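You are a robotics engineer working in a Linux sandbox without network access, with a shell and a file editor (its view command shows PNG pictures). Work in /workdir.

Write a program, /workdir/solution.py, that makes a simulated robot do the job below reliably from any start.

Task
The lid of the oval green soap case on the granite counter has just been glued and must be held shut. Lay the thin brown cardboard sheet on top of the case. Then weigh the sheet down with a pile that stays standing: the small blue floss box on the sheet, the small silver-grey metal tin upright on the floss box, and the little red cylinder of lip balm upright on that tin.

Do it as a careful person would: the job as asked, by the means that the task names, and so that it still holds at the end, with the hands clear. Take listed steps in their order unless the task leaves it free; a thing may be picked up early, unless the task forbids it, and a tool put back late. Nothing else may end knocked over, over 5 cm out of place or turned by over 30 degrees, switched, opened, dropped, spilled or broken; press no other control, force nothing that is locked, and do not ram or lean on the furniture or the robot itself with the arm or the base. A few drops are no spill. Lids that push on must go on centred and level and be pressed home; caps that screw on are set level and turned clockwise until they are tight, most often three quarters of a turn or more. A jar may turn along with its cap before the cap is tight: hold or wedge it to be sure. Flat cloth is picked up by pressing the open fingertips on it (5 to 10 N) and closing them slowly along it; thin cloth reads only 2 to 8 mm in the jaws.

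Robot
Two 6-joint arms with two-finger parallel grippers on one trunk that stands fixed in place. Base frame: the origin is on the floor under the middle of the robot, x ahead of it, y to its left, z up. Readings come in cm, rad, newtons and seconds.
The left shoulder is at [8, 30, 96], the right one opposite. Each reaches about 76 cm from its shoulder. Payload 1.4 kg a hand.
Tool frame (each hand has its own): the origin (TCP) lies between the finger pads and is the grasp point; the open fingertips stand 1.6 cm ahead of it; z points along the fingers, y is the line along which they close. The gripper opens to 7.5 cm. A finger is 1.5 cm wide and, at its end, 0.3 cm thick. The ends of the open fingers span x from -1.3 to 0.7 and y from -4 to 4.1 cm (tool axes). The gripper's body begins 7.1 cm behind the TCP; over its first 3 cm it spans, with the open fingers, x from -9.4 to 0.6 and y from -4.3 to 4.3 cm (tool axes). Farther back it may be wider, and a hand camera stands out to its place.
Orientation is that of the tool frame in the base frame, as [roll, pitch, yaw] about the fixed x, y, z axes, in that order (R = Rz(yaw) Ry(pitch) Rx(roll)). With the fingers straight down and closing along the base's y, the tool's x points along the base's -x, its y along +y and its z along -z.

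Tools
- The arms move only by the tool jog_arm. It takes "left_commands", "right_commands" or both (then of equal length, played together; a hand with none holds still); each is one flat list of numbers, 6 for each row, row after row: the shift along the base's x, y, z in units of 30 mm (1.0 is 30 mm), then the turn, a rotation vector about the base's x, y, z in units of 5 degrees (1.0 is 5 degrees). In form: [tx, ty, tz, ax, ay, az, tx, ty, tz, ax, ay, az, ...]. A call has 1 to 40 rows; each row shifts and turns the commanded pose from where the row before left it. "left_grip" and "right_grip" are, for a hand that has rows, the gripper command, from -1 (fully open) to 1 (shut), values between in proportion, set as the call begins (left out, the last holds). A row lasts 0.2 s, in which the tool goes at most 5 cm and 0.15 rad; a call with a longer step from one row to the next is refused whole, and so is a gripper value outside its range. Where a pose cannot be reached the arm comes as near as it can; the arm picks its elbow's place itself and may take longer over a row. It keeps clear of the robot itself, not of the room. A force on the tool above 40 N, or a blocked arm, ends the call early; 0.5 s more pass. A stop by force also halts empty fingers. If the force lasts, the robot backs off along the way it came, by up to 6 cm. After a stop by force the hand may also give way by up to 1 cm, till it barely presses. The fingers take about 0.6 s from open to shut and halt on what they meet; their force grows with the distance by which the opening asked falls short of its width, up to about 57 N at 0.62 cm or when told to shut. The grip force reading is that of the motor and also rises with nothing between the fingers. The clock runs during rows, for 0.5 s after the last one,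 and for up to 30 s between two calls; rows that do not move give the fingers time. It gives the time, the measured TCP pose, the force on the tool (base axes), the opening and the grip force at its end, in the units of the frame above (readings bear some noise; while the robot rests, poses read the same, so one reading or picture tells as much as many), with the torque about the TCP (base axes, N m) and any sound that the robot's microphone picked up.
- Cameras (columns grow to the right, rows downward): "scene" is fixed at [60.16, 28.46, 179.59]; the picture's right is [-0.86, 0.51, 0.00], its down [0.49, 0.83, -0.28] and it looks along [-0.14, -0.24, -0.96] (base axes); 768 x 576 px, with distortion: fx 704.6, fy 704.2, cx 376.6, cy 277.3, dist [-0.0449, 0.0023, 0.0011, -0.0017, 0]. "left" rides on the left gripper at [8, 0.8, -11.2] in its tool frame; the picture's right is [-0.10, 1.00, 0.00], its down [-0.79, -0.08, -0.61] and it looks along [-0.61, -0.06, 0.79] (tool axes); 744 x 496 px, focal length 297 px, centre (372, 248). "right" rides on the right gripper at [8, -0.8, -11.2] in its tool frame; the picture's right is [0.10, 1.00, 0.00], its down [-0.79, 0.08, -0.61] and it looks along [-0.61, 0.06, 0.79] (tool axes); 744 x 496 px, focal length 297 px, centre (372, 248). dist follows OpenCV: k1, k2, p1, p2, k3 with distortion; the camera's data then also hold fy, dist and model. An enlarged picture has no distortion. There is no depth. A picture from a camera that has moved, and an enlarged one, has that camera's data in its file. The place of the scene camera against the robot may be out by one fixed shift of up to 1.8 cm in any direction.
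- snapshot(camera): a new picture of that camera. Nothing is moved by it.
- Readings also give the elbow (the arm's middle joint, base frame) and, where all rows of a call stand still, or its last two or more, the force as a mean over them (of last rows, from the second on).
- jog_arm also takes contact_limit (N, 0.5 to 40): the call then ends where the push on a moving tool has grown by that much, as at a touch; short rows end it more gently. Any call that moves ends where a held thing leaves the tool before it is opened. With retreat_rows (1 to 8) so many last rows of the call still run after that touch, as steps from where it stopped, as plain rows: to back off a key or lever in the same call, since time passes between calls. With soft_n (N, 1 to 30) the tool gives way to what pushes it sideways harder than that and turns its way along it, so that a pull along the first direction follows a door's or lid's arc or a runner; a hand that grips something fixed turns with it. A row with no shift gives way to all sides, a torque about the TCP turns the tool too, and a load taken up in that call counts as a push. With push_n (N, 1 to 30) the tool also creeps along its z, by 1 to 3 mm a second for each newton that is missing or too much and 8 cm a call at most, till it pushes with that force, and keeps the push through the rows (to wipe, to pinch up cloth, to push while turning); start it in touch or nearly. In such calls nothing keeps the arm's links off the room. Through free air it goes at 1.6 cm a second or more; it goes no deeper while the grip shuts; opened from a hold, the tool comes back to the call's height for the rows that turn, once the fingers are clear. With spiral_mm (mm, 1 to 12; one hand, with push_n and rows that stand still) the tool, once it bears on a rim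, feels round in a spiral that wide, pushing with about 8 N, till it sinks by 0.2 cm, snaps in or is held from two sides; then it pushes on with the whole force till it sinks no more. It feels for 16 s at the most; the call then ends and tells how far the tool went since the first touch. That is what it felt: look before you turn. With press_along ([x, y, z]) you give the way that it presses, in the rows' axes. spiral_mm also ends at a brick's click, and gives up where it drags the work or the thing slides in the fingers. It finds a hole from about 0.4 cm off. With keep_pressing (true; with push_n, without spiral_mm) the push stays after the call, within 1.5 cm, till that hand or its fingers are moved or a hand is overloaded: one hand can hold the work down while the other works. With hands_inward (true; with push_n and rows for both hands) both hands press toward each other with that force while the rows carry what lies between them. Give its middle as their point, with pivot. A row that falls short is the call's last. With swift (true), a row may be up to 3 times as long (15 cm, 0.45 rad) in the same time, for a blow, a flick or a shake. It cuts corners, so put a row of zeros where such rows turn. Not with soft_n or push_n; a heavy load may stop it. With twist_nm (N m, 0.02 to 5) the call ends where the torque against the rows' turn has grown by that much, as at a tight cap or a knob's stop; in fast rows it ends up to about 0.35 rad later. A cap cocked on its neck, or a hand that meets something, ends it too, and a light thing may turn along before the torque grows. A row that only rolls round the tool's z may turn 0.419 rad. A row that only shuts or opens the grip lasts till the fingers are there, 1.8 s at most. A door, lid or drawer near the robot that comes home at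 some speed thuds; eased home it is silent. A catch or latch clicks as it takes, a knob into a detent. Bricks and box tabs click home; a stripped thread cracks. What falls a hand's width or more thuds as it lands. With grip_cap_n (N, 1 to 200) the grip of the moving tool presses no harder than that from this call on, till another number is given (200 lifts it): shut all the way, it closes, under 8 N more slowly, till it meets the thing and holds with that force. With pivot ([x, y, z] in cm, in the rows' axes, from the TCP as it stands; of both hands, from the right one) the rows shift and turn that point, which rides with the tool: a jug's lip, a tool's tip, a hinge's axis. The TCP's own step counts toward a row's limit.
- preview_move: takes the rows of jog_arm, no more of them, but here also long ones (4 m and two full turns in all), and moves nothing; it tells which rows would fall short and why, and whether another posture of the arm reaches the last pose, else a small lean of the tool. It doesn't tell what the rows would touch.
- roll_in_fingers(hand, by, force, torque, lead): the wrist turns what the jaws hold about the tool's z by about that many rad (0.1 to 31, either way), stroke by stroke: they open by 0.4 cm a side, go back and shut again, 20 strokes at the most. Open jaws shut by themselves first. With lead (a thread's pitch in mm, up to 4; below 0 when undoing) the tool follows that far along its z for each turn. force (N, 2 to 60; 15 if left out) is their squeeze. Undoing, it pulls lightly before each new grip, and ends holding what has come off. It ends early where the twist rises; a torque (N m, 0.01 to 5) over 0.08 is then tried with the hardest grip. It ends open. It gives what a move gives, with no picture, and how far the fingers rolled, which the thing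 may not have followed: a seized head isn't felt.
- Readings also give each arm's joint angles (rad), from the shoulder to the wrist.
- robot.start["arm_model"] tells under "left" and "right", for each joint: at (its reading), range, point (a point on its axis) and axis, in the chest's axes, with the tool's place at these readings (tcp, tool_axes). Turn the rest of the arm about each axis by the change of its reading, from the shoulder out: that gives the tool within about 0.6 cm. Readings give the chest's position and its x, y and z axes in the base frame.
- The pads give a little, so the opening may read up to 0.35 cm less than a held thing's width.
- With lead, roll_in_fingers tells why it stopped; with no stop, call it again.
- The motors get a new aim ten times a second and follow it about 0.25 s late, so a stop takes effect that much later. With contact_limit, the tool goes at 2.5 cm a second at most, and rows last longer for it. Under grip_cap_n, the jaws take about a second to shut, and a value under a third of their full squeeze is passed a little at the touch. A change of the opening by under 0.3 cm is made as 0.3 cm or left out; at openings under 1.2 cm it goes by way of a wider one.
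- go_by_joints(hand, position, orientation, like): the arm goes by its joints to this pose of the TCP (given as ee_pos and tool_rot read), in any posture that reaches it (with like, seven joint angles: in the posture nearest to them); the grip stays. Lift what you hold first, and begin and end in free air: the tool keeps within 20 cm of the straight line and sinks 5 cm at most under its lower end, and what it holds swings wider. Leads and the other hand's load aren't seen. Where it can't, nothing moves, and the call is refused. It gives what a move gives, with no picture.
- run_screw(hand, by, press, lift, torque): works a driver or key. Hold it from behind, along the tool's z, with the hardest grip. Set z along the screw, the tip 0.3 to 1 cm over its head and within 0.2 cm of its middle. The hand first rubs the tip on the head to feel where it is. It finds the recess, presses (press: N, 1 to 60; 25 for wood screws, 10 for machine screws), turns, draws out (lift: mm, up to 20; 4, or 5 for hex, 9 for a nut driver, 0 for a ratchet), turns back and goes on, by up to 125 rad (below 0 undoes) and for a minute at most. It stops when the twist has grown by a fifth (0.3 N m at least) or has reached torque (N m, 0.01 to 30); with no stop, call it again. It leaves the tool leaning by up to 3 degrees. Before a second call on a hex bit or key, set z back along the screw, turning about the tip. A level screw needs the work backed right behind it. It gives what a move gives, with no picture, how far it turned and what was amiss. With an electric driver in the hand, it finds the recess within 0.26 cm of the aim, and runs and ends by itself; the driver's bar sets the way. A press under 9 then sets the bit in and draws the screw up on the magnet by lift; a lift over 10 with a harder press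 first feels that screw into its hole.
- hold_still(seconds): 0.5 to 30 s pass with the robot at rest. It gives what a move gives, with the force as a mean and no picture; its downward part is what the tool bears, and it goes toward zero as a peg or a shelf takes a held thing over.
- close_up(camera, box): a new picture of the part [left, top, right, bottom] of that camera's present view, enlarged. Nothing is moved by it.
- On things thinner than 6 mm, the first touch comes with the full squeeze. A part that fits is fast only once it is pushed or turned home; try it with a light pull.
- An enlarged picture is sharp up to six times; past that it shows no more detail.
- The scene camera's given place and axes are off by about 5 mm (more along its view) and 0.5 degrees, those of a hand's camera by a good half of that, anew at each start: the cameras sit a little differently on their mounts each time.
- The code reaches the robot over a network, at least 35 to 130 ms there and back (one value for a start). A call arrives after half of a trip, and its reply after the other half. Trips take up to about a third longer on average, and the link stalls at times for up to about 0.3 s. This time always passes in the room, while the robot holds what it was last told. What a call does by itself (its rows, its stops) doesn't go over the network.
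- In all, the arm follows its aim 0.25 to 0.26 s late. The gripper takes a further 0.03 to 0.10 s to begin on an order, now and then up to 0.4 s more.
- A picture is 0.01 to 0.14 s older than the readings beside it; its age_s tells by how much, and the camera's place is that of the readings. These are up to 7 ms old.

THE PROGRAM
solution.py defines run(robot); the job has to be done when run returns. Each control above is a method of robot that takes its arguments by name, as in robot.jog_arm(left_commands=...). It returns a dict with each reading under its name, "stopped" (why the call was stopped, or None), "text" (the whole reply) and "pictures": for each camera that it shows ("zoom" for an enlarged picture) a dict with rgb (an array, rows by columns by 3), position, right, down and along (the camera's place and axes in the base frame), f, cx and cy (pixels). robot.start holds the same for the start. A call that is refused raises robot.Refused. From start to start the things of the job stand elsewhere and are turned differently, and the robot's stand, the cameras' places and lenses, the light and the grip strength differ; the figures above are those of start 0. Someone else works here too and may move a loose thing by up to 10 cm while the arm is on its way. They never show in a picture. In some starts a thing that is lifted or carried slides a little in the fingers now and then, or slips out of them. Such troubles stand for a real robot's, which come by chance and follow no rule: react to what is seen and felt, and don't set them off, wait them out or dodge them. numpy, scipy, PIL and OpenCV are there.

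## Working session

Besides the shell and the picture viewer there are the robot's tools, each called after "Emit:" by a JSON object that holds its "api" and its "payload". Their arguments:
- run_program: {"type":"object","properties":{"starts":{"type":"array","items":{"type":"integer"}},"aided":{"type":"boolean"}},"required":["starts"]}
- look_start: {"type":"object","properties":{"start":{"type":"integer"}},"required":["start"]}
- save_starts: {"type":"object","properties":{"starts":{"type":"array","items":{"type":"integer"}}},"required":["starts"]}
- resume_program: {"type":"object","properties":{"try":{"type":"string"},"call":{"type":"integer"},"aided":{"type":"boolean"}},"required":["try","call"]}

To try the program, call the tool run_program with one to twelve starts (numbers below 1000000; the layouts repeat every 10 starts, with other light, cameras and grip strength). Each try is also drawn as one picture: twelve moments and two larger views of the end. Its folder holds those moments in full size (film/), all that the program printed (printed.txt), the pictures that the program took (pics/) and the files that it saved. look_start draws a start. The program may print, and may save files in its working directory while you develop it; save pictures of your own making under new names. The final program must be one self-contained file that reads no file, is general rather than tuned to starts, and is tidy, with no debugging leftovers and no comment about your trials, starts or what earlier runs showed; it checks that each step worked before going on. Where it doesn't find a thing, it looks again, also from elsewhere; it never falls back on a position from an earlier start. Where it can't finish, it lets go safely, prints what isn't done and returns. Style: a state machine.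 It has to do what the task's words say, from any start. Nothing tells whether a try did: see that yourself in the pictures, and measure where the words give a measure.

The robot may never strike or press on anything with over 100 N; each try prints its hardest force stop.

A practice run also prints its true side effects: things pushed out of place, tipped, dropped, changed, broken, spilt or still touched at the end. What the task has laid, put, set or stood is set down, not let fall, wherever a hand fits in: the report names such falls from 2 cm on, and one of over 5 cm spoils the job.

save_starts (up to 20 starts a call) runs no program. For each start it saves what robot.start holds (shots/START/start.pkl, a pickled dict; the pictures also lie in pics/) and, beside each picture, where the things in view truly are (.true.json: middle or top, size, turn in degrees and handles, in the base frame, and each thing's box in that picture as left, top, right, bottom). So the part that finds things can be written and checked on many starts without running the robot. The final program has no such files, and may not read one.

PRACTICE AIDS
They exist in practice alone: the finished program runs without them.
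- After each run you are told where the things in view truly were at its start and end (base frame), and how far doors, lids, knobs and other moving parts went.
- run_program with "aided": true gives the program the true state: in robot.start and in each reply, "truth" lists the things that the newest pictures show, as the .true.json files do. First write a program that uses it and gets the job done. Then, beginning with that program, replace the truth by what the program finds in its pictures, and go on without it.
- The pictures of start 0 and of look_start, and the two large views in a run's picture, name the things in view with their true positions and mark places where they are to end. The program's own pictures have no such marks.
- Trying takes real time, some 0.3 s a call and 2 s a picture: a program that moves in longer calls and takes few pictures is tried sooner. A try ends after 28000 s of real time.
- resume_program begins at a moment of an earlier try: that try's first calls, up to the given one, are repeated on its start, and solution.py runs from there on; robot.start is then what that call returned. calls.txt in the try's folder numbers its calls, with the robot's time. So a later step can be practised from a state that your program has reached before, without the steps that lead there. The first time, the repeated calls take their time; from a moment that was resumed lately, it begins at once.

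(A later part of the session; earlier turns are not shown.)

```bash
cd /workdir && cat src/10_shapes.py src/30_counter.py
```

```text
"""Hold the soap case's lid shut: lay the cardboard sheet on it and pile floss box, tin and lip balm on top.

Lengths are in cm and angles in rad. Places are kept in the scene camera's version of the base frame. Each hand
learns where it truly is in that frame by matching its camera's pictures to the pattern of the granite.
"""
import copy
from collections import namedtuple
from contextlib import suppress
from enum import Enum, auto
from functools import cache, cached_property
from itertools import product

import cv2
import numpy as np
from scipy.optimize import least_squares
from scipy.spatial import ConvexHull
from scipy.spatial.distance import cdist
from scipy.spatial.transform import Rotation

DEG = np.pi / 180
UP = np.array([0.0, 0.0, 1.0])


class Trouble(Exception):
    """A step did not go as planned."""


# ---------------------------------------------------------------- poses and shapes

def rotation(vector):
    return Rotation.from_rotvec(vector).as_matrix()


def turn_of(matrix):
    return Rotation.from_matrix(matrix).as_rotvec()


def heading(vector):
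    return np.arctan2(vector[..., 1], vector[..., 0])


def level(yaw):
    return np.stack([np.cos(yaw), np.sin(yaw), np.zeros_like(yaw)], -1)


def combinations(*choices):
    """Every combination of the choices, as one array for each of them."""
    return [values.ravel() for values in np.meshgrid(*choices, indexing="ij")]


class Pose(namedtuple("Pose", "p R")):
    """A rigid frame, or an array of them: origin p, axes in the columns of R."""

    def __call__(self, points):
        return points @ self.R.swapaxes(-1, -2) + (self.p[..., None, :] if np.ndim(points) > 1 else self.p)

    def __matmul__(self, other):
        return Pose((self.R @ other.p[..., None])[..., 0] + self.p, self.R @ other.R)

    def inverse(self):
        back = self.R.swapaxes(-1, -2)
        return Pose(-(back @ self.p[..., None])[..., 0], back)

    def at(self, index):
        return Pose(self.p[index], self.R[index])

    def shifted(self, shift):
        return Pose(self.p + shift, self.R)

    def twisted(self, twist):
        """Shifted by the first half of the twist and turned about its own origin by the second."""
        return Pose(self.p + twist[..., :3], rotation(twist[..., 3:]) @ self.R)

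    def twist_to(self, other):
        return np.concatenate([other.p - self.p, turn_of(other.R @ self.R.swapaxes(-1, -2))], -1)

    @property
    def tilt(self):
        return np.arccos(np.clip(self.R[..., 2, 2], -1, 1))


def lever(arms):
    """Matrices that carry a twist over to a point that lies `arms` from its origin."""
    out = np.tile(np.eye(6), (*arms.shape[:-1], 1, 1))
    out[..., :3, 3:] = np.cross(arms[..., None, :], np.eye(3))
    return out


def standing(position, yaw=0.0):
    return Pose(np.array(position, float), rotation(np.multiply.outer(yaw, UP)))


def aimed(position, yaw, pitch, roll=0.0):
    """Tool pose whose fingers point `pitch` up from straight down, toward `yaw`."""
    angles = np.stack(np.broadcast_arrays(yaw, np.pi - pitch, roll), -1)
    axes = Rotation.from_euler("ZYZ", angles).as_matrix()
    return Pose(np.broadcast_to(position, angles.shape).astype(float), axes)


ORIGIN = standing((0, 0, 0))


class Solid:
    """A convex body, given by its corners."""

    def __init__(self, corners):
        self.corners = np.array(corners, float)
        self.hull = ConvexHull(self.corners)
        self.planes = np.unique(self.hull.equations.round(4), axis=0)
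        self.middle = (self.corners.min(0) + self.corners.max(0)) / 2
        self.radius = np.linalg.norm(self.corners - self.middle, axis=1).max()

    def distance(self, points):
        """Lower bound of the distance from points in the body's frame; negative inside."""
        return (points @ self.planes[:, :3].T + self.planes[:, 3]).max(-1)

    @cached_property
    def skin(self):
        """Points, about a centimetre apart, along the body's edges and across its faces."""
        starts, ends = (self.corners[np.roll(self.hull.simplices, k, 1).ravel()] for k in (0, 1))
        points = np.concatenate([np.linspace(a, b, 2 + int(np.linalg.norm(b - a))) for a, b in zip(starts, ends)])
        points = points[np.argsort(-np.linalg.norm(points - self.middle, axis=1))]
        return points[np.unique(np.floor((points - self.middle) / 1.3), axis=0, return_index=True)[1]]

    def near_side(self, eye):
        """The part of the body that is spanned by the sides which an eye, in the body's frame, looks at."""
        planes, heights = self.hull.equations, self.corners[:, 2]
        eye = np.r_[eye[:2], np.clip(eye[2], heights.min(), heights.max())]
        seen = (planes[:, :3] @ eye + planes[:, 3] > 0) & (np.abs(planes[:, 2]) < 0.9)
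        return Solid(self.corners[np.unique(self.hull.simplices[seen])])

    def hides(self, eye, points):
        """Whether the body lies between the eye and each point, all in the body's frame."""
        start = self.planes[:, :3] @ eye + self.planes[:, 3]
        rate = (points - eye) @ self.planes[:, :3].T
        crossing = -start / np.where(np.abs(rate) < 1e-9, 1e-9, rate)
        enter = np.where(rate < 0, crossing, 0).max(1)
        leave = np.where(rate >= 0, crossing, 1).min(1)
        return enter < leave


def block(xs, ys, zs):
    return Solid([(x, y, z) for x in xs for y in ys for z in zs])


def lathe(half_x, half_y, profile, sides=32):
    """Oval body from (relative radius, height) pairs."""
    angles = np.arange(sides) * 2 * np.pi / sides
    return Solid([(k * half_x * np.cos(a), k * half_y * np.sin(a), z) for k, z in profile for a in angles])


def bevelled_block(half_x, half_y, height, bevel):
    insets = ((0, bevel, bevel), (bevel, 0, bevel), (bevel, bevel, 0))
    return Solid([(sx * (half_x - a), sy * (half_y - b), z) for a, b, c in insets
                  for sx in (-1, 1) for sy in (-1, 1) for z in (c, height - c)])


def can(radius, height, bevel):
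    k = 1 - bevel / radius
    return lathe(radius, radius, [(k, 0), (1, bevel), (1, height - bevel), (k, height)])


# ---------------------------------------------------------------- the things of the job

def ramp(value, low, high):
    return np.clip((value - low) / (high - low), 0, 1)


def is_green(r, g, b):
    return ramp((g - np.maximum(r, b)) / (g + 15), 0.08, 0.25)


def is_blue(r, g, b):
    return ramp((b - np.maximum(r, g)) / (b + 15), 0.15, 0.38)


def is_blue_or_label(r, g, b):
    return np.maximum(is_blue(r, g, b), ramp((b - g) / (r + 15), -0.12, -0.05) * ramp(r, 90, 130))


def is_granite(r, g, b):
    return ramp((r - b) / (r + 15), 0.15, 0.3) * ramp(r - g, 0, 5)


def is_red(r, g, b):
    return ramp((r - np.maximum(g, b)) / (r + 15), 0.42, 0.58)


def is_cardboard(r, g, b):
    yellow, orange = (g - b) / (r + 15), (r - g) / (r + 15)
    return ramp(yellow, 0.17, 0.25) * ramp(orange, 0.05, 0.12) * ramp(orange, 0.42, 0.34) * ramp(r, 50, 80)


def is_metal(r, g, b):
    top, bottom = np.maximum(np.maximum(r, g), b), np.minimum(np.minimum(r, g), b)
    return ramp((top - bottom) / (top + 30), 0.32, 0.2) * ramp(top, 215, 180) * ramp(top, 15, 35)


def is_dark(r, g, b):
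    return ramp(np.maximum(np.maximum(r, g), b), 130, 90)


class Thing:
    """Something that is known by its shape and colour. Its origin is the middle of its foot.

    `top` lists the (solid, colour) patches that it shows from above, `topples` the axes about which it can fall
    over, and `grips` where to hold it: how high, and how far short of its middle. The top and the foot of a
    `glossy` thing only mirror their surroundings when they are seen at a grazing angle.
    """

    def __init__(self, name, solid, colour, top=None, glossy=False, round=False, topples=(), grips=()):
        self.name, self.solid, self.colour = name, solid, colour
        self.glossy, self.round, self.grips = glossy, round, grips
        self.size = np.ptp(solid.corners, axis=0)
        self.top = top or ((solid, colour),)
        self.flip = Pose(self.size[2] * UP, rotation([np.pi, 0, 0]))
        self.rests = [ORIGIN] + [self.resting(rotation(np.multiply(axis, np.pi / 2))) for axis in topples]

    def resting(self, axes):
        """The pose in which the thing, turned like that, touches the level zero with its middle over the origin."""
        return Pose(-np.r_[axes[:2] @ self.solid.middle, (self.solid.corners @ axes[2]).min()], axes)

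    def fallen_from(self, before, pose):
        """A pose, with ends that look alike told apart: the top of a thing falls away from where it stood."""
        away = pose(self.solid.middle) - before(self.solid.middle) + 10 * before.R[:, 2]
        return pose @ self.flip if pose.tilt > 1 and away[:2] @ pose.R[:2, 2] < 0 else pose

    def shows_yaw(self, pose):
        return not self.round or pose.tilt > 1


FLOSS_BOX = bevelled_block(2.9, 3.1, 3.0, 0.2)
BELOW_LABEL = Solid(FLOSS_BOX.corners[FLOSS_BOX.corners[:, 2] < 2.9])
CASE = Thing("soap case", lathe(6.45, 4.6, [(0.66, 0), (0.93, 1), (1, 2.35), (0.95, 3.35), (0.63, 4)]), is_green)
SHEET = Thing("cardboard sheet", block((-9.25, 9.25), (-5, 5), (0, 0.4)), is_cardboard)
FLOSS = Thing("floss box", FLOSS_BOX, is_blue, top=((BELOW_LABEL, is_blue), (FLOSS_BOX, is_blue_or_label)),
              glossy=True, topples=((1, 0, 0), (0, 1, 0)), grips=((1.9, 0), (2.3, 0), (2.3, 1.2)))
TIN = Thing("tin", can(2.4, 7.0, 0.15), is_metal, top=((lathe(2.4, 2.4, [(1, 6.85), (0.94, 7)]), is_metal),),
            glossy=True, round=True, topples=((0, 1, 0),), grips=((4.2, 0), (5.2, 0)))
BALM = Thing("lip balm", can(1.6, 6.0, 0.15), is_red,
             glossy=True, round=True, topples=((0, 1, 0),), grips=((3.6, 0), (4.5, 0)))
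PILE = (CASE, SHEET, FLOSS, TIN, BALM)

# ---------------------------------------------------------------- the counter

COUNTER_HEIGHT = 86.0  # a first guess, till the height is measured


def best_run(values):
    """The stretch of values with the largest sum."""
    sums = np.r_[0, np.cumsum(values)]
    stop = np.argmax(sums - np.minimum.accumulate(sums))
    return slice(np.argmin(sums[:stop + 1]), stop)


class Counter:
    """The counter top: its edges, a map of its granite, and the basin and clutter on it."""

    CELL = 0.08
    THICKNESS = 3.0

    def __init__(self, views, height, low, high):
        """Map the level `height` between the corners `low` and `high`; later views are laid over earlier ones."""
        self.z, self.origin = height, np.array(low, float)
        self.cells = tuple(((np.array(high) - low) / self.CELL).astype(int))
        image = np.zeros((*self.cells[::-1], 3), np.float32)
        for view in views:
            seen = self.from_above(view, np.ones(view.rgb.shape[:2], np.float32)) > 0.999
            image[seen] = self.from_above(view, view.rgb)[seen]
        self.grey = cv2.cvtColor(image, cv2.COLOR_RGB2GRAY)
        self.granite = self.find_granite(self.from_above(views[0], views[0].smooth))
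        if self.granite.sum() * self.CELL ** 2 < 200:
            raise Trouble("the counter is not in view")
        front = best_run(self.granite.sum(0) * self.CELL - 8).start
        rows = best_run(self.granite[:, front:front + int(35 / self.CELL)].sum(1) * self.CELL - 5)
        self.front, self.right = self.origin + self.CELL * np.array([front, rows.start])
        self.left = self.origin[1] + self.CELL * rows.stop
        self.corner = standing([self.front, self.right, self.z])
        self.slab = block((0, 90), (0, 90), (-self.THICKNESS, 0))
        self.granite &= self.on_top(self.grid(), 0.0)
        self.basin = self.find_basin()
        self.identified, self.clutter = {}, np.zeros(self.granite.shape)

    def homography(self, view):
        """From cells of the map to pixels of the view."""
        corner = np.r_[self.origin, self.z] - view.pose.p
        return view.K @ view.pose.R.T @ np.c_[[self.CELL, 0, 0], [0, self.CELL, 0], corner]

    def from_above(self, view, image):
        flags = cv2.INTER_LINEAR | cv2.WARP_INVERSE_MAP
        return cv2.warpPerspective(image, self.homography(view), self.cells, flags=flags)

    def disc(self, diameter):
        return cv2.getStructuringElement(cv2.MORPH_ELLIPSE, (int(diameter / self.CELL) | 1,) * 2)

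    def find_granite(self, image):
        """Mask of the brown, speckled parts of the map that hang together."""
        def blur(values, width):
            return cv2.GaussianBlur(values, (0, 0), width / self.CELL)

        slope = np.array(np.gradient(np.log(blur(self.grey, 0.15) + 25), self.CELL))
        slope /= np.maximum(1, np.linalg.norm(slope, axis=0) / 0.5)
        xx, xy, yy = (blur(slope[i] * slope[j], 0.6) for i, j in ((0, 0), (0, 1), (1, 1)))
        weakest = np.sqrt(np.maximum((xx + yy) / 2 - np.hypot((xx - yy) / 2, xy), 0))
        brown = is_granite(*cv2.split(blur(image, 0.4))) > 0.2
        mask = cv2.morphologyEx(((weakest > 0.19) & brown).astype(np.uint8), cv2.MORPH_CLOSE, self.disc(0.8))
        mask = cv2.morphologyEx(mask, cv2.MORPH_OPEN, self.disc(2.2))
        _, labels, stats, _ = cv2.connectedComponentsWithStats(mask)
        large = np.nonzero(stats[:, cv2.CC_STAT_AREA] * self.CELL ** 2 > 25)[0][1:]
        return np.isin(labels, large).astype(np.uint8)

    def fit_edges(self, view, known):
        """Sharpen the front and right edges, where none of the `known` (thing, pose) pairs hides them."""
        far = [block((x, 200), (y, 200), (-5, 1)) for x, y in ((25, -20), (-20, self.left - self.right - 5))]
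        blockers = [(part, self.corner) for part in far] + [(thing.solid, pose) for thing, pose in known]
        slab = Thing("counter", block((0, 40), (0, 60), (-self.THICKNESS, 0)), is_granite)
        self.corner = fit_outline([(slab, self.corner)], [view], freedom((0.6, 0.6, 0), (0, 0, 0.006)), blockers).pose
        self.front, self.right = self.corner.p[:2]

    def find_basin(self):
        """Middle and radius of the wide round gap in the granite that has the longest rim."""
        rim = self.grid()[self.granite > cv2.erode(self.granite, None)][::8]
        middles = self.grid(6)[self.granite[::6, ::6] == 0]
        middles = middles[self.on_top(middles, 10.0)]
        distances = cdist(middles, rim)
        radii = distances.min(1)
        best = np.argmax((distances < radii[:, None] + 0.8).sum(1) * (radii > 10))
        return middles[best, :2], radii[best]

    def grid(self, step=1):
        columns, rows = np.meshgrid(*(np.arange(0, n, step) for n in self.cells))
        return np.dstack([self.origin + self.CELL * np.dstack([columns, rows]), np.full(rows.shape, self.z)])

    def on_top(self, points, margin):
        x, y = points[..., 0], points[..., 1]
        return (x > self.front + margin) & (y > self.right + margin) & (y < self.left - margin)

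    def from_basin(self, points):
        middle, radius = self.basin
        return np.linalg.norm(points[..., :2] - middle, axis=-1) - radius

    def spots(self):
        """Places on the counter, close together, at which something may stand."""
        points = self.grid(8).reshape(-1, 3)
        return points[self.on_top(points, -1.0) & (self.from_basin(points) > 0)]

    def identify(self, view, thing, pose):
        """Whatever stands on the counter is clutter to keep clear of, till it is identified as a thing of the job."""
        self.identified.setdefault(thing, pose(thing.solid.corners))
        cover = np.zeros(view.rgb.shape[:2], np.uint8)
        for corners in self.identified.values():
            cv2.fillConvexPoly(cover, cv2.convexHull(view.project(corners).astype(np.int32)), 1)
        free = cv2.dilate(self.from_above(view, cover), self.disc(3.0)) | self.granite
        grid = self.grid()
        clutter = ((free == 0) & self.on_top(grid, 0.5) & (self.from_basin(grid) > 1.0)).astype(np.uint8)
        clutter = cv2.morphologyEx(clutter, cv2.MORPH_OPEN, self.disc(3.0))
        self.clutter = cv2.distanceTransform(1 - clutter, cv2.DIST_L2, 5) * self.CELL

    def from_clutter(self, points):
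        cell = np.clip(np.rint((points[..., :2] - self.origin) / self.CELL).astype(int), 0, np.array(self.cells) - 1)
        return self.clutter[cell[..., 1], cell[..., 0]]

    def place_camera(self, view, blockers, searches):
        """The true pose of a camera that sees the granite and its covariance, or None."""
        view = copy.copy(view)
        grey = cv2.cvtColor(view.rgb, cv2.COLOR_RGB2GRAY).astype(np.float32)
        for search in searches:
            expected, found = self.match_granite(view, grey, blockers, search)
            if len(found) < 20:
                return None
            _, agree = cv2.findHomography(expected, found, cv2.RANSAC, 2.5 if search > 20 else 1.5, maxIters=5000)
            if agree is None or agree.sum() < 20:
                return None
            agree = agree.ravel() > 0
            points, found, guess = view.on_level(expected[agree], self.z), found[agree], view.pose

            def misses(twist):
                view.pose = guess.twisted(twist)
                return np.r_[(view.project(points) - found).ravel(), twist[:3] / 3, twist[3:] / 0.1]

            solved = least_squares(misses, np.zeros(6), loss="soft_l1")
            view.pose = guess.twisted(solved.x)
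        return view.pose, 2.0 * np.linalg.inv(solved.jac.T @ solved.jac)

    def match_granite(self, view, grey, blockers, search):
        """Pixels at which patches of the map are expected in a view, and those at which they are found."""
        (width, height), half_x, half_y = view.size, 12, 8
        homography = self.homography(view)
        fine = cv2.warpPerspective(self.grey, [[3, 0, 1], [0, 3, 1], [0, 0, 1]] @ homography, (3 * width, 3 * height))
        drawn = cv2.resize(fine, view.size, interpolation=cv2.INTER_AREA)
        usable = cv2.warpPerspective(self.granite, homography, view.size, flags=cv2.INTER_NEAREST)
        usable = cv2.erode(usable, np.ones((2 * half_y - 3, 2 * half_x - 3), np.uint8), borderValue=0)
        pixels = np.mgrid[half_x:width - half_x:12, half_y:height - half_y:8].reshape(2, -1).T
        pixels = pixels[(usable[pixels[:, 1], pixels[:, 0]] > 0) & (view.rays(pixels)[:, 2] < -0.1)]
        expected, found = [], []
        for x, y in pixels[~hidden(view, view.on_level(pixels, self.z), blockers)]:
            left, top = max(0, x - half_x - search), max(0, y - half_y - search)
            match = cv2.matchTemplate(grey[top:y + half_y + search + 1, left:x + half_x + search + 1],
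                                      drawn[y - half_y:y + half_y + 1, x - half_x:x + half_x + 1], cv2.TM_CCOEFF_NORMED)
            _, best, _, (i, j) = cv2.minMaxLoc(match)
            if best > 0.55 and 0 < i < match.shape[1] - 1 and 0 < j < match.shape[0] - 1:
                before, after = match[[j, j - 1], [i - 1, i]], match[[j, j + 1], [i + 1, i]]
                between = 0.5 * (before - after) / np.minimum(before + after - 2 * best, -1e-6)
                expected.append((x, y))
                found.append(between + (left + half_x + i, top + half_y + j))
        return np.array(expected, float), np.array(found)
```

```bash
cd /workdir && cat src/20_vision.py; cat dev/t41.py; cat dev/hook_hide.py dev/hook_topple.py
```

```text
# ---------------------------------------------------------------- pictures

def white_gains(picture):
    """Gains that take a camera's colour cast out, by the commonest bright colour in a picture: that of the tiles."""
    pixels = cv2.GaussianBlur(picture["rgb"].astype(np.float32), (0, 0), 1.5)[::3, ::3].reshape(-1, 3)
    pixels = pixels[(pixels.max(1) < 250) & (pixels.min(1) > 30)]
    hues = np.log(pixels[:, ::2] / pixels[:, 1:2])
    counts, reds, blues = np.histogram2d(*hues.T, bins=100, range=[(-1, 1)] * 2, weights=pixels.mean(1) ** 3)
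    i, j = np.unravel_index(cv2.GaussianBlur(counts, (0, 0), 1.0).argmax(), counts.shape)
    tiles = pixels[np.linalg.norm(hues - (reds[i] + 0.01, blues[j] + 0.01), axis=1) < 0.05]
    tiles = np.median(tiles[tiles[:, 1] >= np.median(tiles[:, 1])], axis=0)
    return np.clip(tiles.mean(), 190, 230) / tiles


class View:
    """A picture, without distortion, and the pose of the camera that took it."""

    def __init__(self, picture, gains):
        axes = Rotation.from_matrix(np.c_[picture["right"], picture["down"], picture["along"]]).as_matrix()
        self.pose = Pose(np.array(picture["position"], float), axes)
        self.K = np.array([[picture["f"], 0, picture["cx"] - 0.5],
                           [0, picture.get("fy", picture["f"]), picture["cy"] - 0.5], [0, 0, 1]])
        self.rgb = np.ascontiguousarray(picture["rgb"])
        if np.any(picture.get("dist", 0)):
            self.rgb = cv2.undistort(self.rgb, self.K, np.array(picture["dist"], float))
        self.size = self.rgb.shape[1::-1]
        self.smooth = cv2.GaussianBlur(self.rgb.astype(np.float32), (0, 0), 0.7) * gains
        self.colours = {}

    def colour(self, test):
        if test not in self.colours:
            self.colours[test] = test(*cv2.split(self.smooth)).astype(np.float32)
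        return self.colours[test]

    def project(self, points):
        seen = (points - self.pose.p) @ self.pose.R @ self.K.T
        return seen[..., :2] / np.maximum(seen[..., 2:], 1.0)

    def shows(self, pixels, border=3):
        return np.all((pixels > border) & (pixels < np.array(self.size) - 1 - border), axis=-1)

    def rays(self, pixels):
        return (pixels - self.K[:2, 2]) / np.diag(self.K)[:2] @ self.pose.R[:, :2].T + self.pose.R[:, 2]

    def on_level(self, pixels, z):
        rays = self.rays(pixels)
        return self.pose.p + rays * ((z - self.pose.p[2]) / rays[:, 2:])


def sample(image, pixels):
    """Image values at a two-dimensional array of pixels."""
    pixels = pixels.astype(np.float32)
    return cv2.remap(image, pixels[..., 0], pixels[..., 1], cv2.INTER_LINEAR, borderMode=cv2.BORDER_REPLICATE)


def hidden(view, points, blockers):
    out = ~view.shows(view.project(points))
    for solid, pose in blockers:
        local = pose.inverse()
        out |= solid.hides(local(view.pose.p), local(points))
    return out


def outline(view, solid, pose, count=140):
    """Evenly spaced points of a body's outline in a view, with their outward directions in the picture."""
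    corners = pose(solid.corners)
    pixels = view.project(corners)
    order = cv2.convexHull(pixels.astype(np.float32), returnPoints=False)[:, 0]
    corners, pixels = corners[order], pixels[order]
    edges = np.roll(pixels, -1, 0) - pixels
    lengths = np.linalg.norm(edges, axis=1) + 1e-9
    ends = np.cumsum(lengths)
    along = (np.arange(count) + 0.5) * ends[-1] / count
    k = np.searchsorted(ends, along)
    share = 1 - (ends[k] - along) / lengths[k]
    points = corners[k] + share[:, None] * (np.roll(corners, -1, 0) - corners)[k]
    return points, (edges[:, ::-1] * [1, -1] / lengths[:, None])[k]


def edge_profiles(view, colour, pixels, normals, offsets):
    """How much each place along each normal looks like the edge of something of that colour."""
    at = pixels[:, None] + offsets[:, None] * normals[:, None]
    across = normals[:, None]
    along = across[..., ::-1] * [1, -1]
    step = sum(sample(view.smooth, at + 0.7 * across + k * along) - sample(view.smooth, at - 0.7 * across + k * along)
               for k in (-1.2, 0, 1.2)) / 3
    strength = np.linalg.norm(step, axis=-1)
    inside, outside = (sample(view.colour(colour), at + k * across) for k in (-2.5, 2.5))
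    return strength, strength / (strength + 20) * (0.2 + 0.8 * inside) * (1 - 0.7 * outside)


def patches(view, thing, pose):
    """The coloured patches by which a thing is known from where the view is taken."""
    eye = pose.inverse()(view.pose.p)
    height, away = eye[2] - thing.size[2] / 2, np.hypot(*eye[:2])
    shown = thing.top if height > 1.13 * away or not thing.round else ((thing.solid, thing.colour),)
    grazed = (abs(height) if thing.round else height) < thing.size[2] / 2 + 0.25 * away
    if thing.glossy and grazed and away > 1.5 * thing.solid.radius:
        (solid, colour), *others = shown
        return (solid.near_side(eye), colour), *others
    return shown


def spread(view, solid, pose):
    """160 points spread over a silhouette."""
    rim, _ = outline(view, solid, pose, 40)
    middle = pose(solid.middle)
    return np.concatenate([middle + k * (rim - middle) for k in (0.25, 0.5, 0.7, 0.85)])


def coverage(view, solid, colour, pose, blockers):
    """The colour at the visible points of a silhouette."""
    points = spread(view, solid, pose)
    return sample(view.colour(colour), view.project(points)[None])[0][~hidden(view, points, blockers)]


class Fit(namedtuple("Fit", "pose edge colour visible")):
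    """A pose with three shares: of its visible outline on edges, of its visible area in colour, of it in view."""

    @property
    def merit(self):
        return (self.edge + 0.5 * self.colour) * min(1, self.visible / 0.4)

    @property
    def good(self):
        return self.edge > 0.4 and self.colour > 0.4 and self.visible > 0.25

    @property
    def gone(self):
        return self.visible > 0.5 and (self.colour < 0.35 or self.edge < 0.2)


def freedom(shift, turn=(0, 0, 0), axes=np.eye(3)):
    """Twists, as columns, by which a pose is uncertain: so much along and about each of the given axes."""
    twists = np.kron(np.eye(2), axes) * np.r_[shift, turn]
    return twists[:, np.any(twists, axis=0)]


def fit_outline(group, views, free, blockers=()):
    """Move a group of (thing, pose) as one, by up to 2.5 times `free`, till its outlines lie on edges in the views.

    `blockers` are the other (solid, pose) pairs that may hide it. The fit tells the pose of the first thing.
    """
    guess = group[0][1]
    rng = np.random.default_rng(0)
    amount, edge = np.zeros(free.shape[1]), 0.0

    def sights(anchor):
        placed = [(thing, anchor @ guess.inverse() @ pose) for thing, pose in group]
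        for view in views:
            for thing, pose in placed:
                others = [(other.solid, at) for other, at in placed if other is not thing] + list(blockers)
                for solid, colour in patches(view, thing, pose):
                    yield view, solid, colour, pose, others

    for scope in (2.5, 0.8, 0, 0, 0):
        anchor = guess.twisted(free @ amount)
        rates, lines = [], []
        for view, solid, colour, pose, others in sights(anchor):
            points, normals = outline(view, solid, pose)
            visible = ~hidden(view, points, others)
            points, normals = points[visible], normals[visible]
            if len(points):
                pixels = view.project(points)
                moved = points + 0.01 * (free[:3].T[:, None] + np.cross(free[3:].T[:, None], points - anchor.p))
                rates.append(100 * np.einsum("kni,ni->nk", view.project(moved) - pixels, normals))
                lines.append((view, colour, pixels, normals))
        if sum(map(len, rates)) < 15:
            return Fit(guess, 0.0, 0.0, 0.0)
        rates = np.concatenate(rates)
        reach = np.ceil(min(80, 2.5 + scope * np.linalg.norm(rates, axis=1).max()))
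        offsets = np.arange(-reach, reach + 0.1, 0.5)
        strength, score = map(np.concatenate, zip(*(edge_profiles(*line, offsets) for line in lines)))
        if scope:
            amount = amount + coarse_step(score, rates, reach, scope, amount, rng)
        else:
            step, edge = fine_step(strength, score, rates, offsets, amount)
            amount = amount + step
    anchor = guess.twisted(free @ amount)
    seen = [coverage(*sight) for sight in sights(anchor)]
    colours = np.concatenate(seen)
    return Fit(anchor, edge, colours.sum() / max(len(colours), 1), max(map(len, seen)) / 160)


def coarse_step(score, rates, reach, scope, amount, rng):
    """Random search, narrowing round the best trials, for the step that puts most outline points on edges."""
    rows, size = np.arange(len(rates)), rates.shape[1]
    trials = rng.uniform(-scope, scope, (3000, size))
    for blur in (0.25, 0.12, 0.05, 0.02):
        width = np.clip(blur * reach, 1.0, 8.0)
        soft = cv2.GaussianBlur(cv2.dilate(score, np.ones((1, int(width) | 1))), (0, 1), width)
        index = np.clip(np.rint(2 * (trials @ rates.T + reach)).astype(int), 0, score.shape[1] - 1)
        merit = soft[rows, index].mean(1) - 0.002 * ((trials + amount) ** 2).sum(1)
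        best = trials[np.argsort(-merit)[:40]]
        trials = np.repeat(best, 40, 0) + rng.normal(0, 0.6 * blur * scope, (1600, size))
        trials[:40] = best
    return best[0]


def fine_step(strength, score, rates, offsets, amount):
    """Robust least-squares step onto the nearest edges, and the share of the outline that then lies on one."""
    rows = np.arange(len(rates))
    peak = np.clip(score.argmax(1), 2, len(offsets) - 3)
    around = peak[:, None] + np.arange(-2, 3)
    near = strength[rows[:, None], around]
    near = near - near.min(1, keepdims=True) + 1e-6
    target = (near * offsets[around]).sum(1) / near.sum(1)
    found, step = score[rows, peak], np.zeros_like(amount)
    for _ in range(4):
        weighted = rates.T * found / (1 + (target - rates @ step) ** 2 / 0.5)
        step = np.linalg.solve(weighted @ rates + np.eye(len(amount)), weighted @ target - amount)
    return step, np.mean((found > 0.12) & (np.abs(target - rates @ step) < 1.2))


def contrast(view, thing, pose):
    """Share of the right colour within a thing's last patch, less that in a band round it; the first need only show."""
    band = max(2, int(0.8 * view.K[0, 0] / np.linalg.norm(pose.p - view.pose.p)))
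    merits = []
    for solid, colour in patches(view, thing, pose):
        hull = cv2.convexHull(view.project(pose(solid.corners)).astype(np.float32))[:, 0]
        low = np.maximum(hull.min(0).astype(int) - band, 0)
        high = np.minimum(hull.max(0).astype(int) + band + 1, view.size)
        if np.any(high - low < 3):
            return -1.0
        inside = np.zeros((high - low)[::-1], np.uint8)
        cv2.fillConvexPoly(inside, np.rint(4 * (hull - low)).astype(np.int32), 1, shift=2)
        ring = cv2.dilate(inside, np.ones((2 * band + 1,) * 2, np.uint8)) - inside
        patch = view.colour(colour)[low[1]:high[1], low[0]:high[0]]
        merits.append((patch * inside).sum() / max(cv2.contourArea(hull), inside.sum(), 1) - cv2.mean(patch, ring)[0])
    return min(2.5 * merits[0], merits[-1])


def candidates(view, thing, spots, rest, count=4):
    """The best few poses of a thing that rests as `rest` does, turned about the vertical, at one of `spots`."""
    spots = spots[view.shows(view.project(spots))]
    if not len(spots):
        return
    solid, colour = patches(view, thing, standing(np.median(spots, axis=0)) @ rest)[0]
    pixels = view.project(spots + UP * rest(solid.middle)[2])
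    scale = solid.radius * view.K[0, 0] / np.median(np.linalg.norm(spots - view.pose.p, axis=1))
    inner, outer = (sample(cv2.GaussianBlur(view.colour(colour), (0, 0), k * scale), pixels[None])[0]
                    for k in (0.35, 1.0))
    promise = inner - 0.7 * outer
    yaws = np.arange(0, 180, 15) * DEG if thing.shows_yaw(rest) else [0.0]
    for _ in range(count):
        if promise.max() < 0.1:
            return
        away = np.linalg.norm((spots - spots[promise.argmax()]) * [1, 1, 10], axis=1)
        promise[away < 4] = 0
        poses = [standing(spot, yaw) @ rest for spot in spots[away < 2.2] for yaw in yaws]
        merits = [contrast(view, thing, pose) for pose in poses]
        if max(merits) > 0.2:
            yield poses[np.argmax(merits)]


def halved(view, pose):
    """How unlike the two halves of the floss box's top look: its label tells its length from its width."""
    xs, ys = combinations((-2.2, 0, 2.2), (0.6, 2.5))
    halves = np.array([np.c_[xs, side * ys, np.full(len(xs), FLOSS.size[2])] for side in (1, -1)])
    return np.ptp(sample(view.colour(is_blue), view.project(pose(halves))).mean(1))


def fit_resting(view, thing, pose, blockers, rise=0.0):
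    """Fit a thing that rests at about `pose`; the tilt of one that leans is not taken as known."""
    tip = 0.05 * (0.1 < pose.tilt < 1)
    free = freedom((0.5, 0.5, rise + 6 * tip), (tip, tip, 0.1 * thing.shows_yaw(pose)))
    free = lever(pose.p - pose(thing.solid.middle)) @ free
    if thing is FLOSS and pose.tilt < 1:
        guesses = pose, pose @ standing((0, 0, 0), 90 * DEG)
        fits = [fit_outline([(thing, guess)], [view], free, blockers) for guess in guesses]
        return max(fits, key=lambda fit: fit.merit + 0.3 * halved(view, fit.pose))
    return fit_outline([(thing, pose)], [view], free, blockers)


def fit_load(view, thing, tool, seat, blockers):
    """Fit a thing in the fingers: about where it sat, unless it has clearly slid down or tipped."""
    pose, pinch = tool @ seat, tool.R[:, 1]
    down = tool.R[:, 2] if thing is SHEET else -UP

    def fit_from(way, turn, loose):
        guess = tool.twisted(np.r_[way * down, turn * pinch]) @ seat
        free = freedom((0.35 if loose else 0.1, 0.07, 0.35), (0.005, 0.045 * loose, 0.005),
                       np.c_[np.cross(pinch, down), pinch, down])
        return fit_outline([(thing, guess)], [view], lever(guess.p - tool.p) @ free, blockers)

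    def worth(fit):
        change = pose.twist_to(fit.pose)
        return fit.merit - 0.04 * np.linalg.norm(change[:3]) - 0.3 * np.linalg.norm(change[3:])

    stayed = fit_from(0, 0, loose=thing is SHEET)
    if stayed.edge > 0.7:
        return stayed
    moved = max((fit_from(way, turn, True) for way in (0, 0.9, 1.8, 2.7) for turn in (0, -0.25, 0.25, -0.55, 0.55)),
                key=worth)
    return moved if worth(moved) - worth(stayed) > 0.05 + 0.5 * max(0, stayed.edge - 0.35) else stayed


def likeness(view, thing, fit):
    return fit.merit + contrast(view, thing, fit.pose) - 0.1 * fit.pose.tilt


def search(view, thing, spots, blockers):
    """Fits of a thing in all the ways in which it may rest on one of `spots`, the likeliest first."""
    fits = [fit_resting(view, thing, guess, blockers)
            for rest in thing.rests for guess in candidates(view, thing, spots, rest)]
    fits = [fit for fit in fits if np.hypot(*(spots - fit.pose(thing.solid.middle))[:, :2].T).min() < 0.8]
    return sorted(fits, key=lambda fit: -likeness(view, thing, fit))

exec(open('/workdir/dev/lib.py').read())
# change of the scene picture at re-found things against the first map picture
for run in sys.argv[1:]:
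    F=load(run); first=None; whole=None; out=[]; home={}
    for k,f in enumerate(F):
        n=f['group'][0][0]
        if f['kind']=='scene' and n!='counter':
            if first is None: first=View(f['picture'])
            whole=f['picture']
        if f['kind']!='zoom' or n not in THINGS or not Fit(None,*f['fit'][1:]).good: continue
        th=THINGS[n]; pose=Pose(*f['fit'][0]); home.setdefault(n,pose.p)
        if f['state']=='map' or F[k-1]['kind']!='scene' and F[k-2]['kind']!='scene': continue
        v=View(whole); px=v.project(spread(v,patches(v,th,pose)[-1][0],pose))[None]
        d=np.abs(sample(v.smooth,px)-sample(first.smooth,px)).max(-1)
        out.append(f"{n[:4]}#{k} away{np.linalg.norm(pose.p-home[n]):.0f} med{np.median(d):.0f} e{f['fit'][1]:.2f}c{f['fit'][2]:.2f}")
    print(run[-3:],' | '.join(out).replace('0.','.')[:700])


# ======== practice hook (layout 3): the overhead search misses the sheet till a hand has seen it; give up while holding the balm
def layout3(counter, base=0):
    return 40 < counter.front < 45 and -8 < counter.right < -3
_osearch, SEEN = Overhead.search, []
def osearch(self, room, thing, rise=0.0):
    if thing is SHEET and not SEEN and layout3(room.counter):
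        say('  !! HOOK hides the sheet'); return None
    return _osearch(self, room, thing, rise)
Overhead.search = osearch
_plan3, _carry3 = Job.plan, Job.carry
def plan3(self):
    SEEN.append(1); return _plan3(self)
def carry3(self):
    out = _carry3(self)
    if layout3(self.room.counter) and self.task.thing is BALM and self.on_pile():
        say('  !! HOOK gives up'); self.setbacks = MOST_SETBACKS
    return out
Job.plan, Job.carry = plan3, carry3


# ======== practice hook: tip the tin and the balm over once, to practise taking them up again
_grasp2, DONE_ONCE = Job.grasp, set()
def grasp2(self):
    out = _grasp2(self); arm, thing = self.task.arm, self.task.thing
    if thing in (TIN, BALM) and thing not in DONE_ONCE and self.on_pile() and not layout3(self.room.counter):
        DONE_ONCE.add(thing)
        pinch = arm.pose.R[:, 1]; ahead = np.cross(pinch, UP); ahead *= np.sign(ahead @ arm.pose.R[:, 2])
        arm.slide(np.r_[0, 0, 0, np.cross(UP, ahead) * 38 * DEG], 1.0)
        low = (arm.pose @ arm.load[1])(thing.solid.corners)[:, 2].min() - self.room.counter.z
        arm.slide(np.r_[0, 0, 0.2 - low, 0, 0, 0])
        arm.open(); arm.opening = 0.0
        if thing is TIN and 40 < self.room.counter.front < 46:
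            say('  !! HOOK pretends the other end is the top'); arm.load = thing, arm.load[1] @ thing.flip
        raise Trouble('hook: tipped it over')
    return out
Job.grasp = grasp2
```

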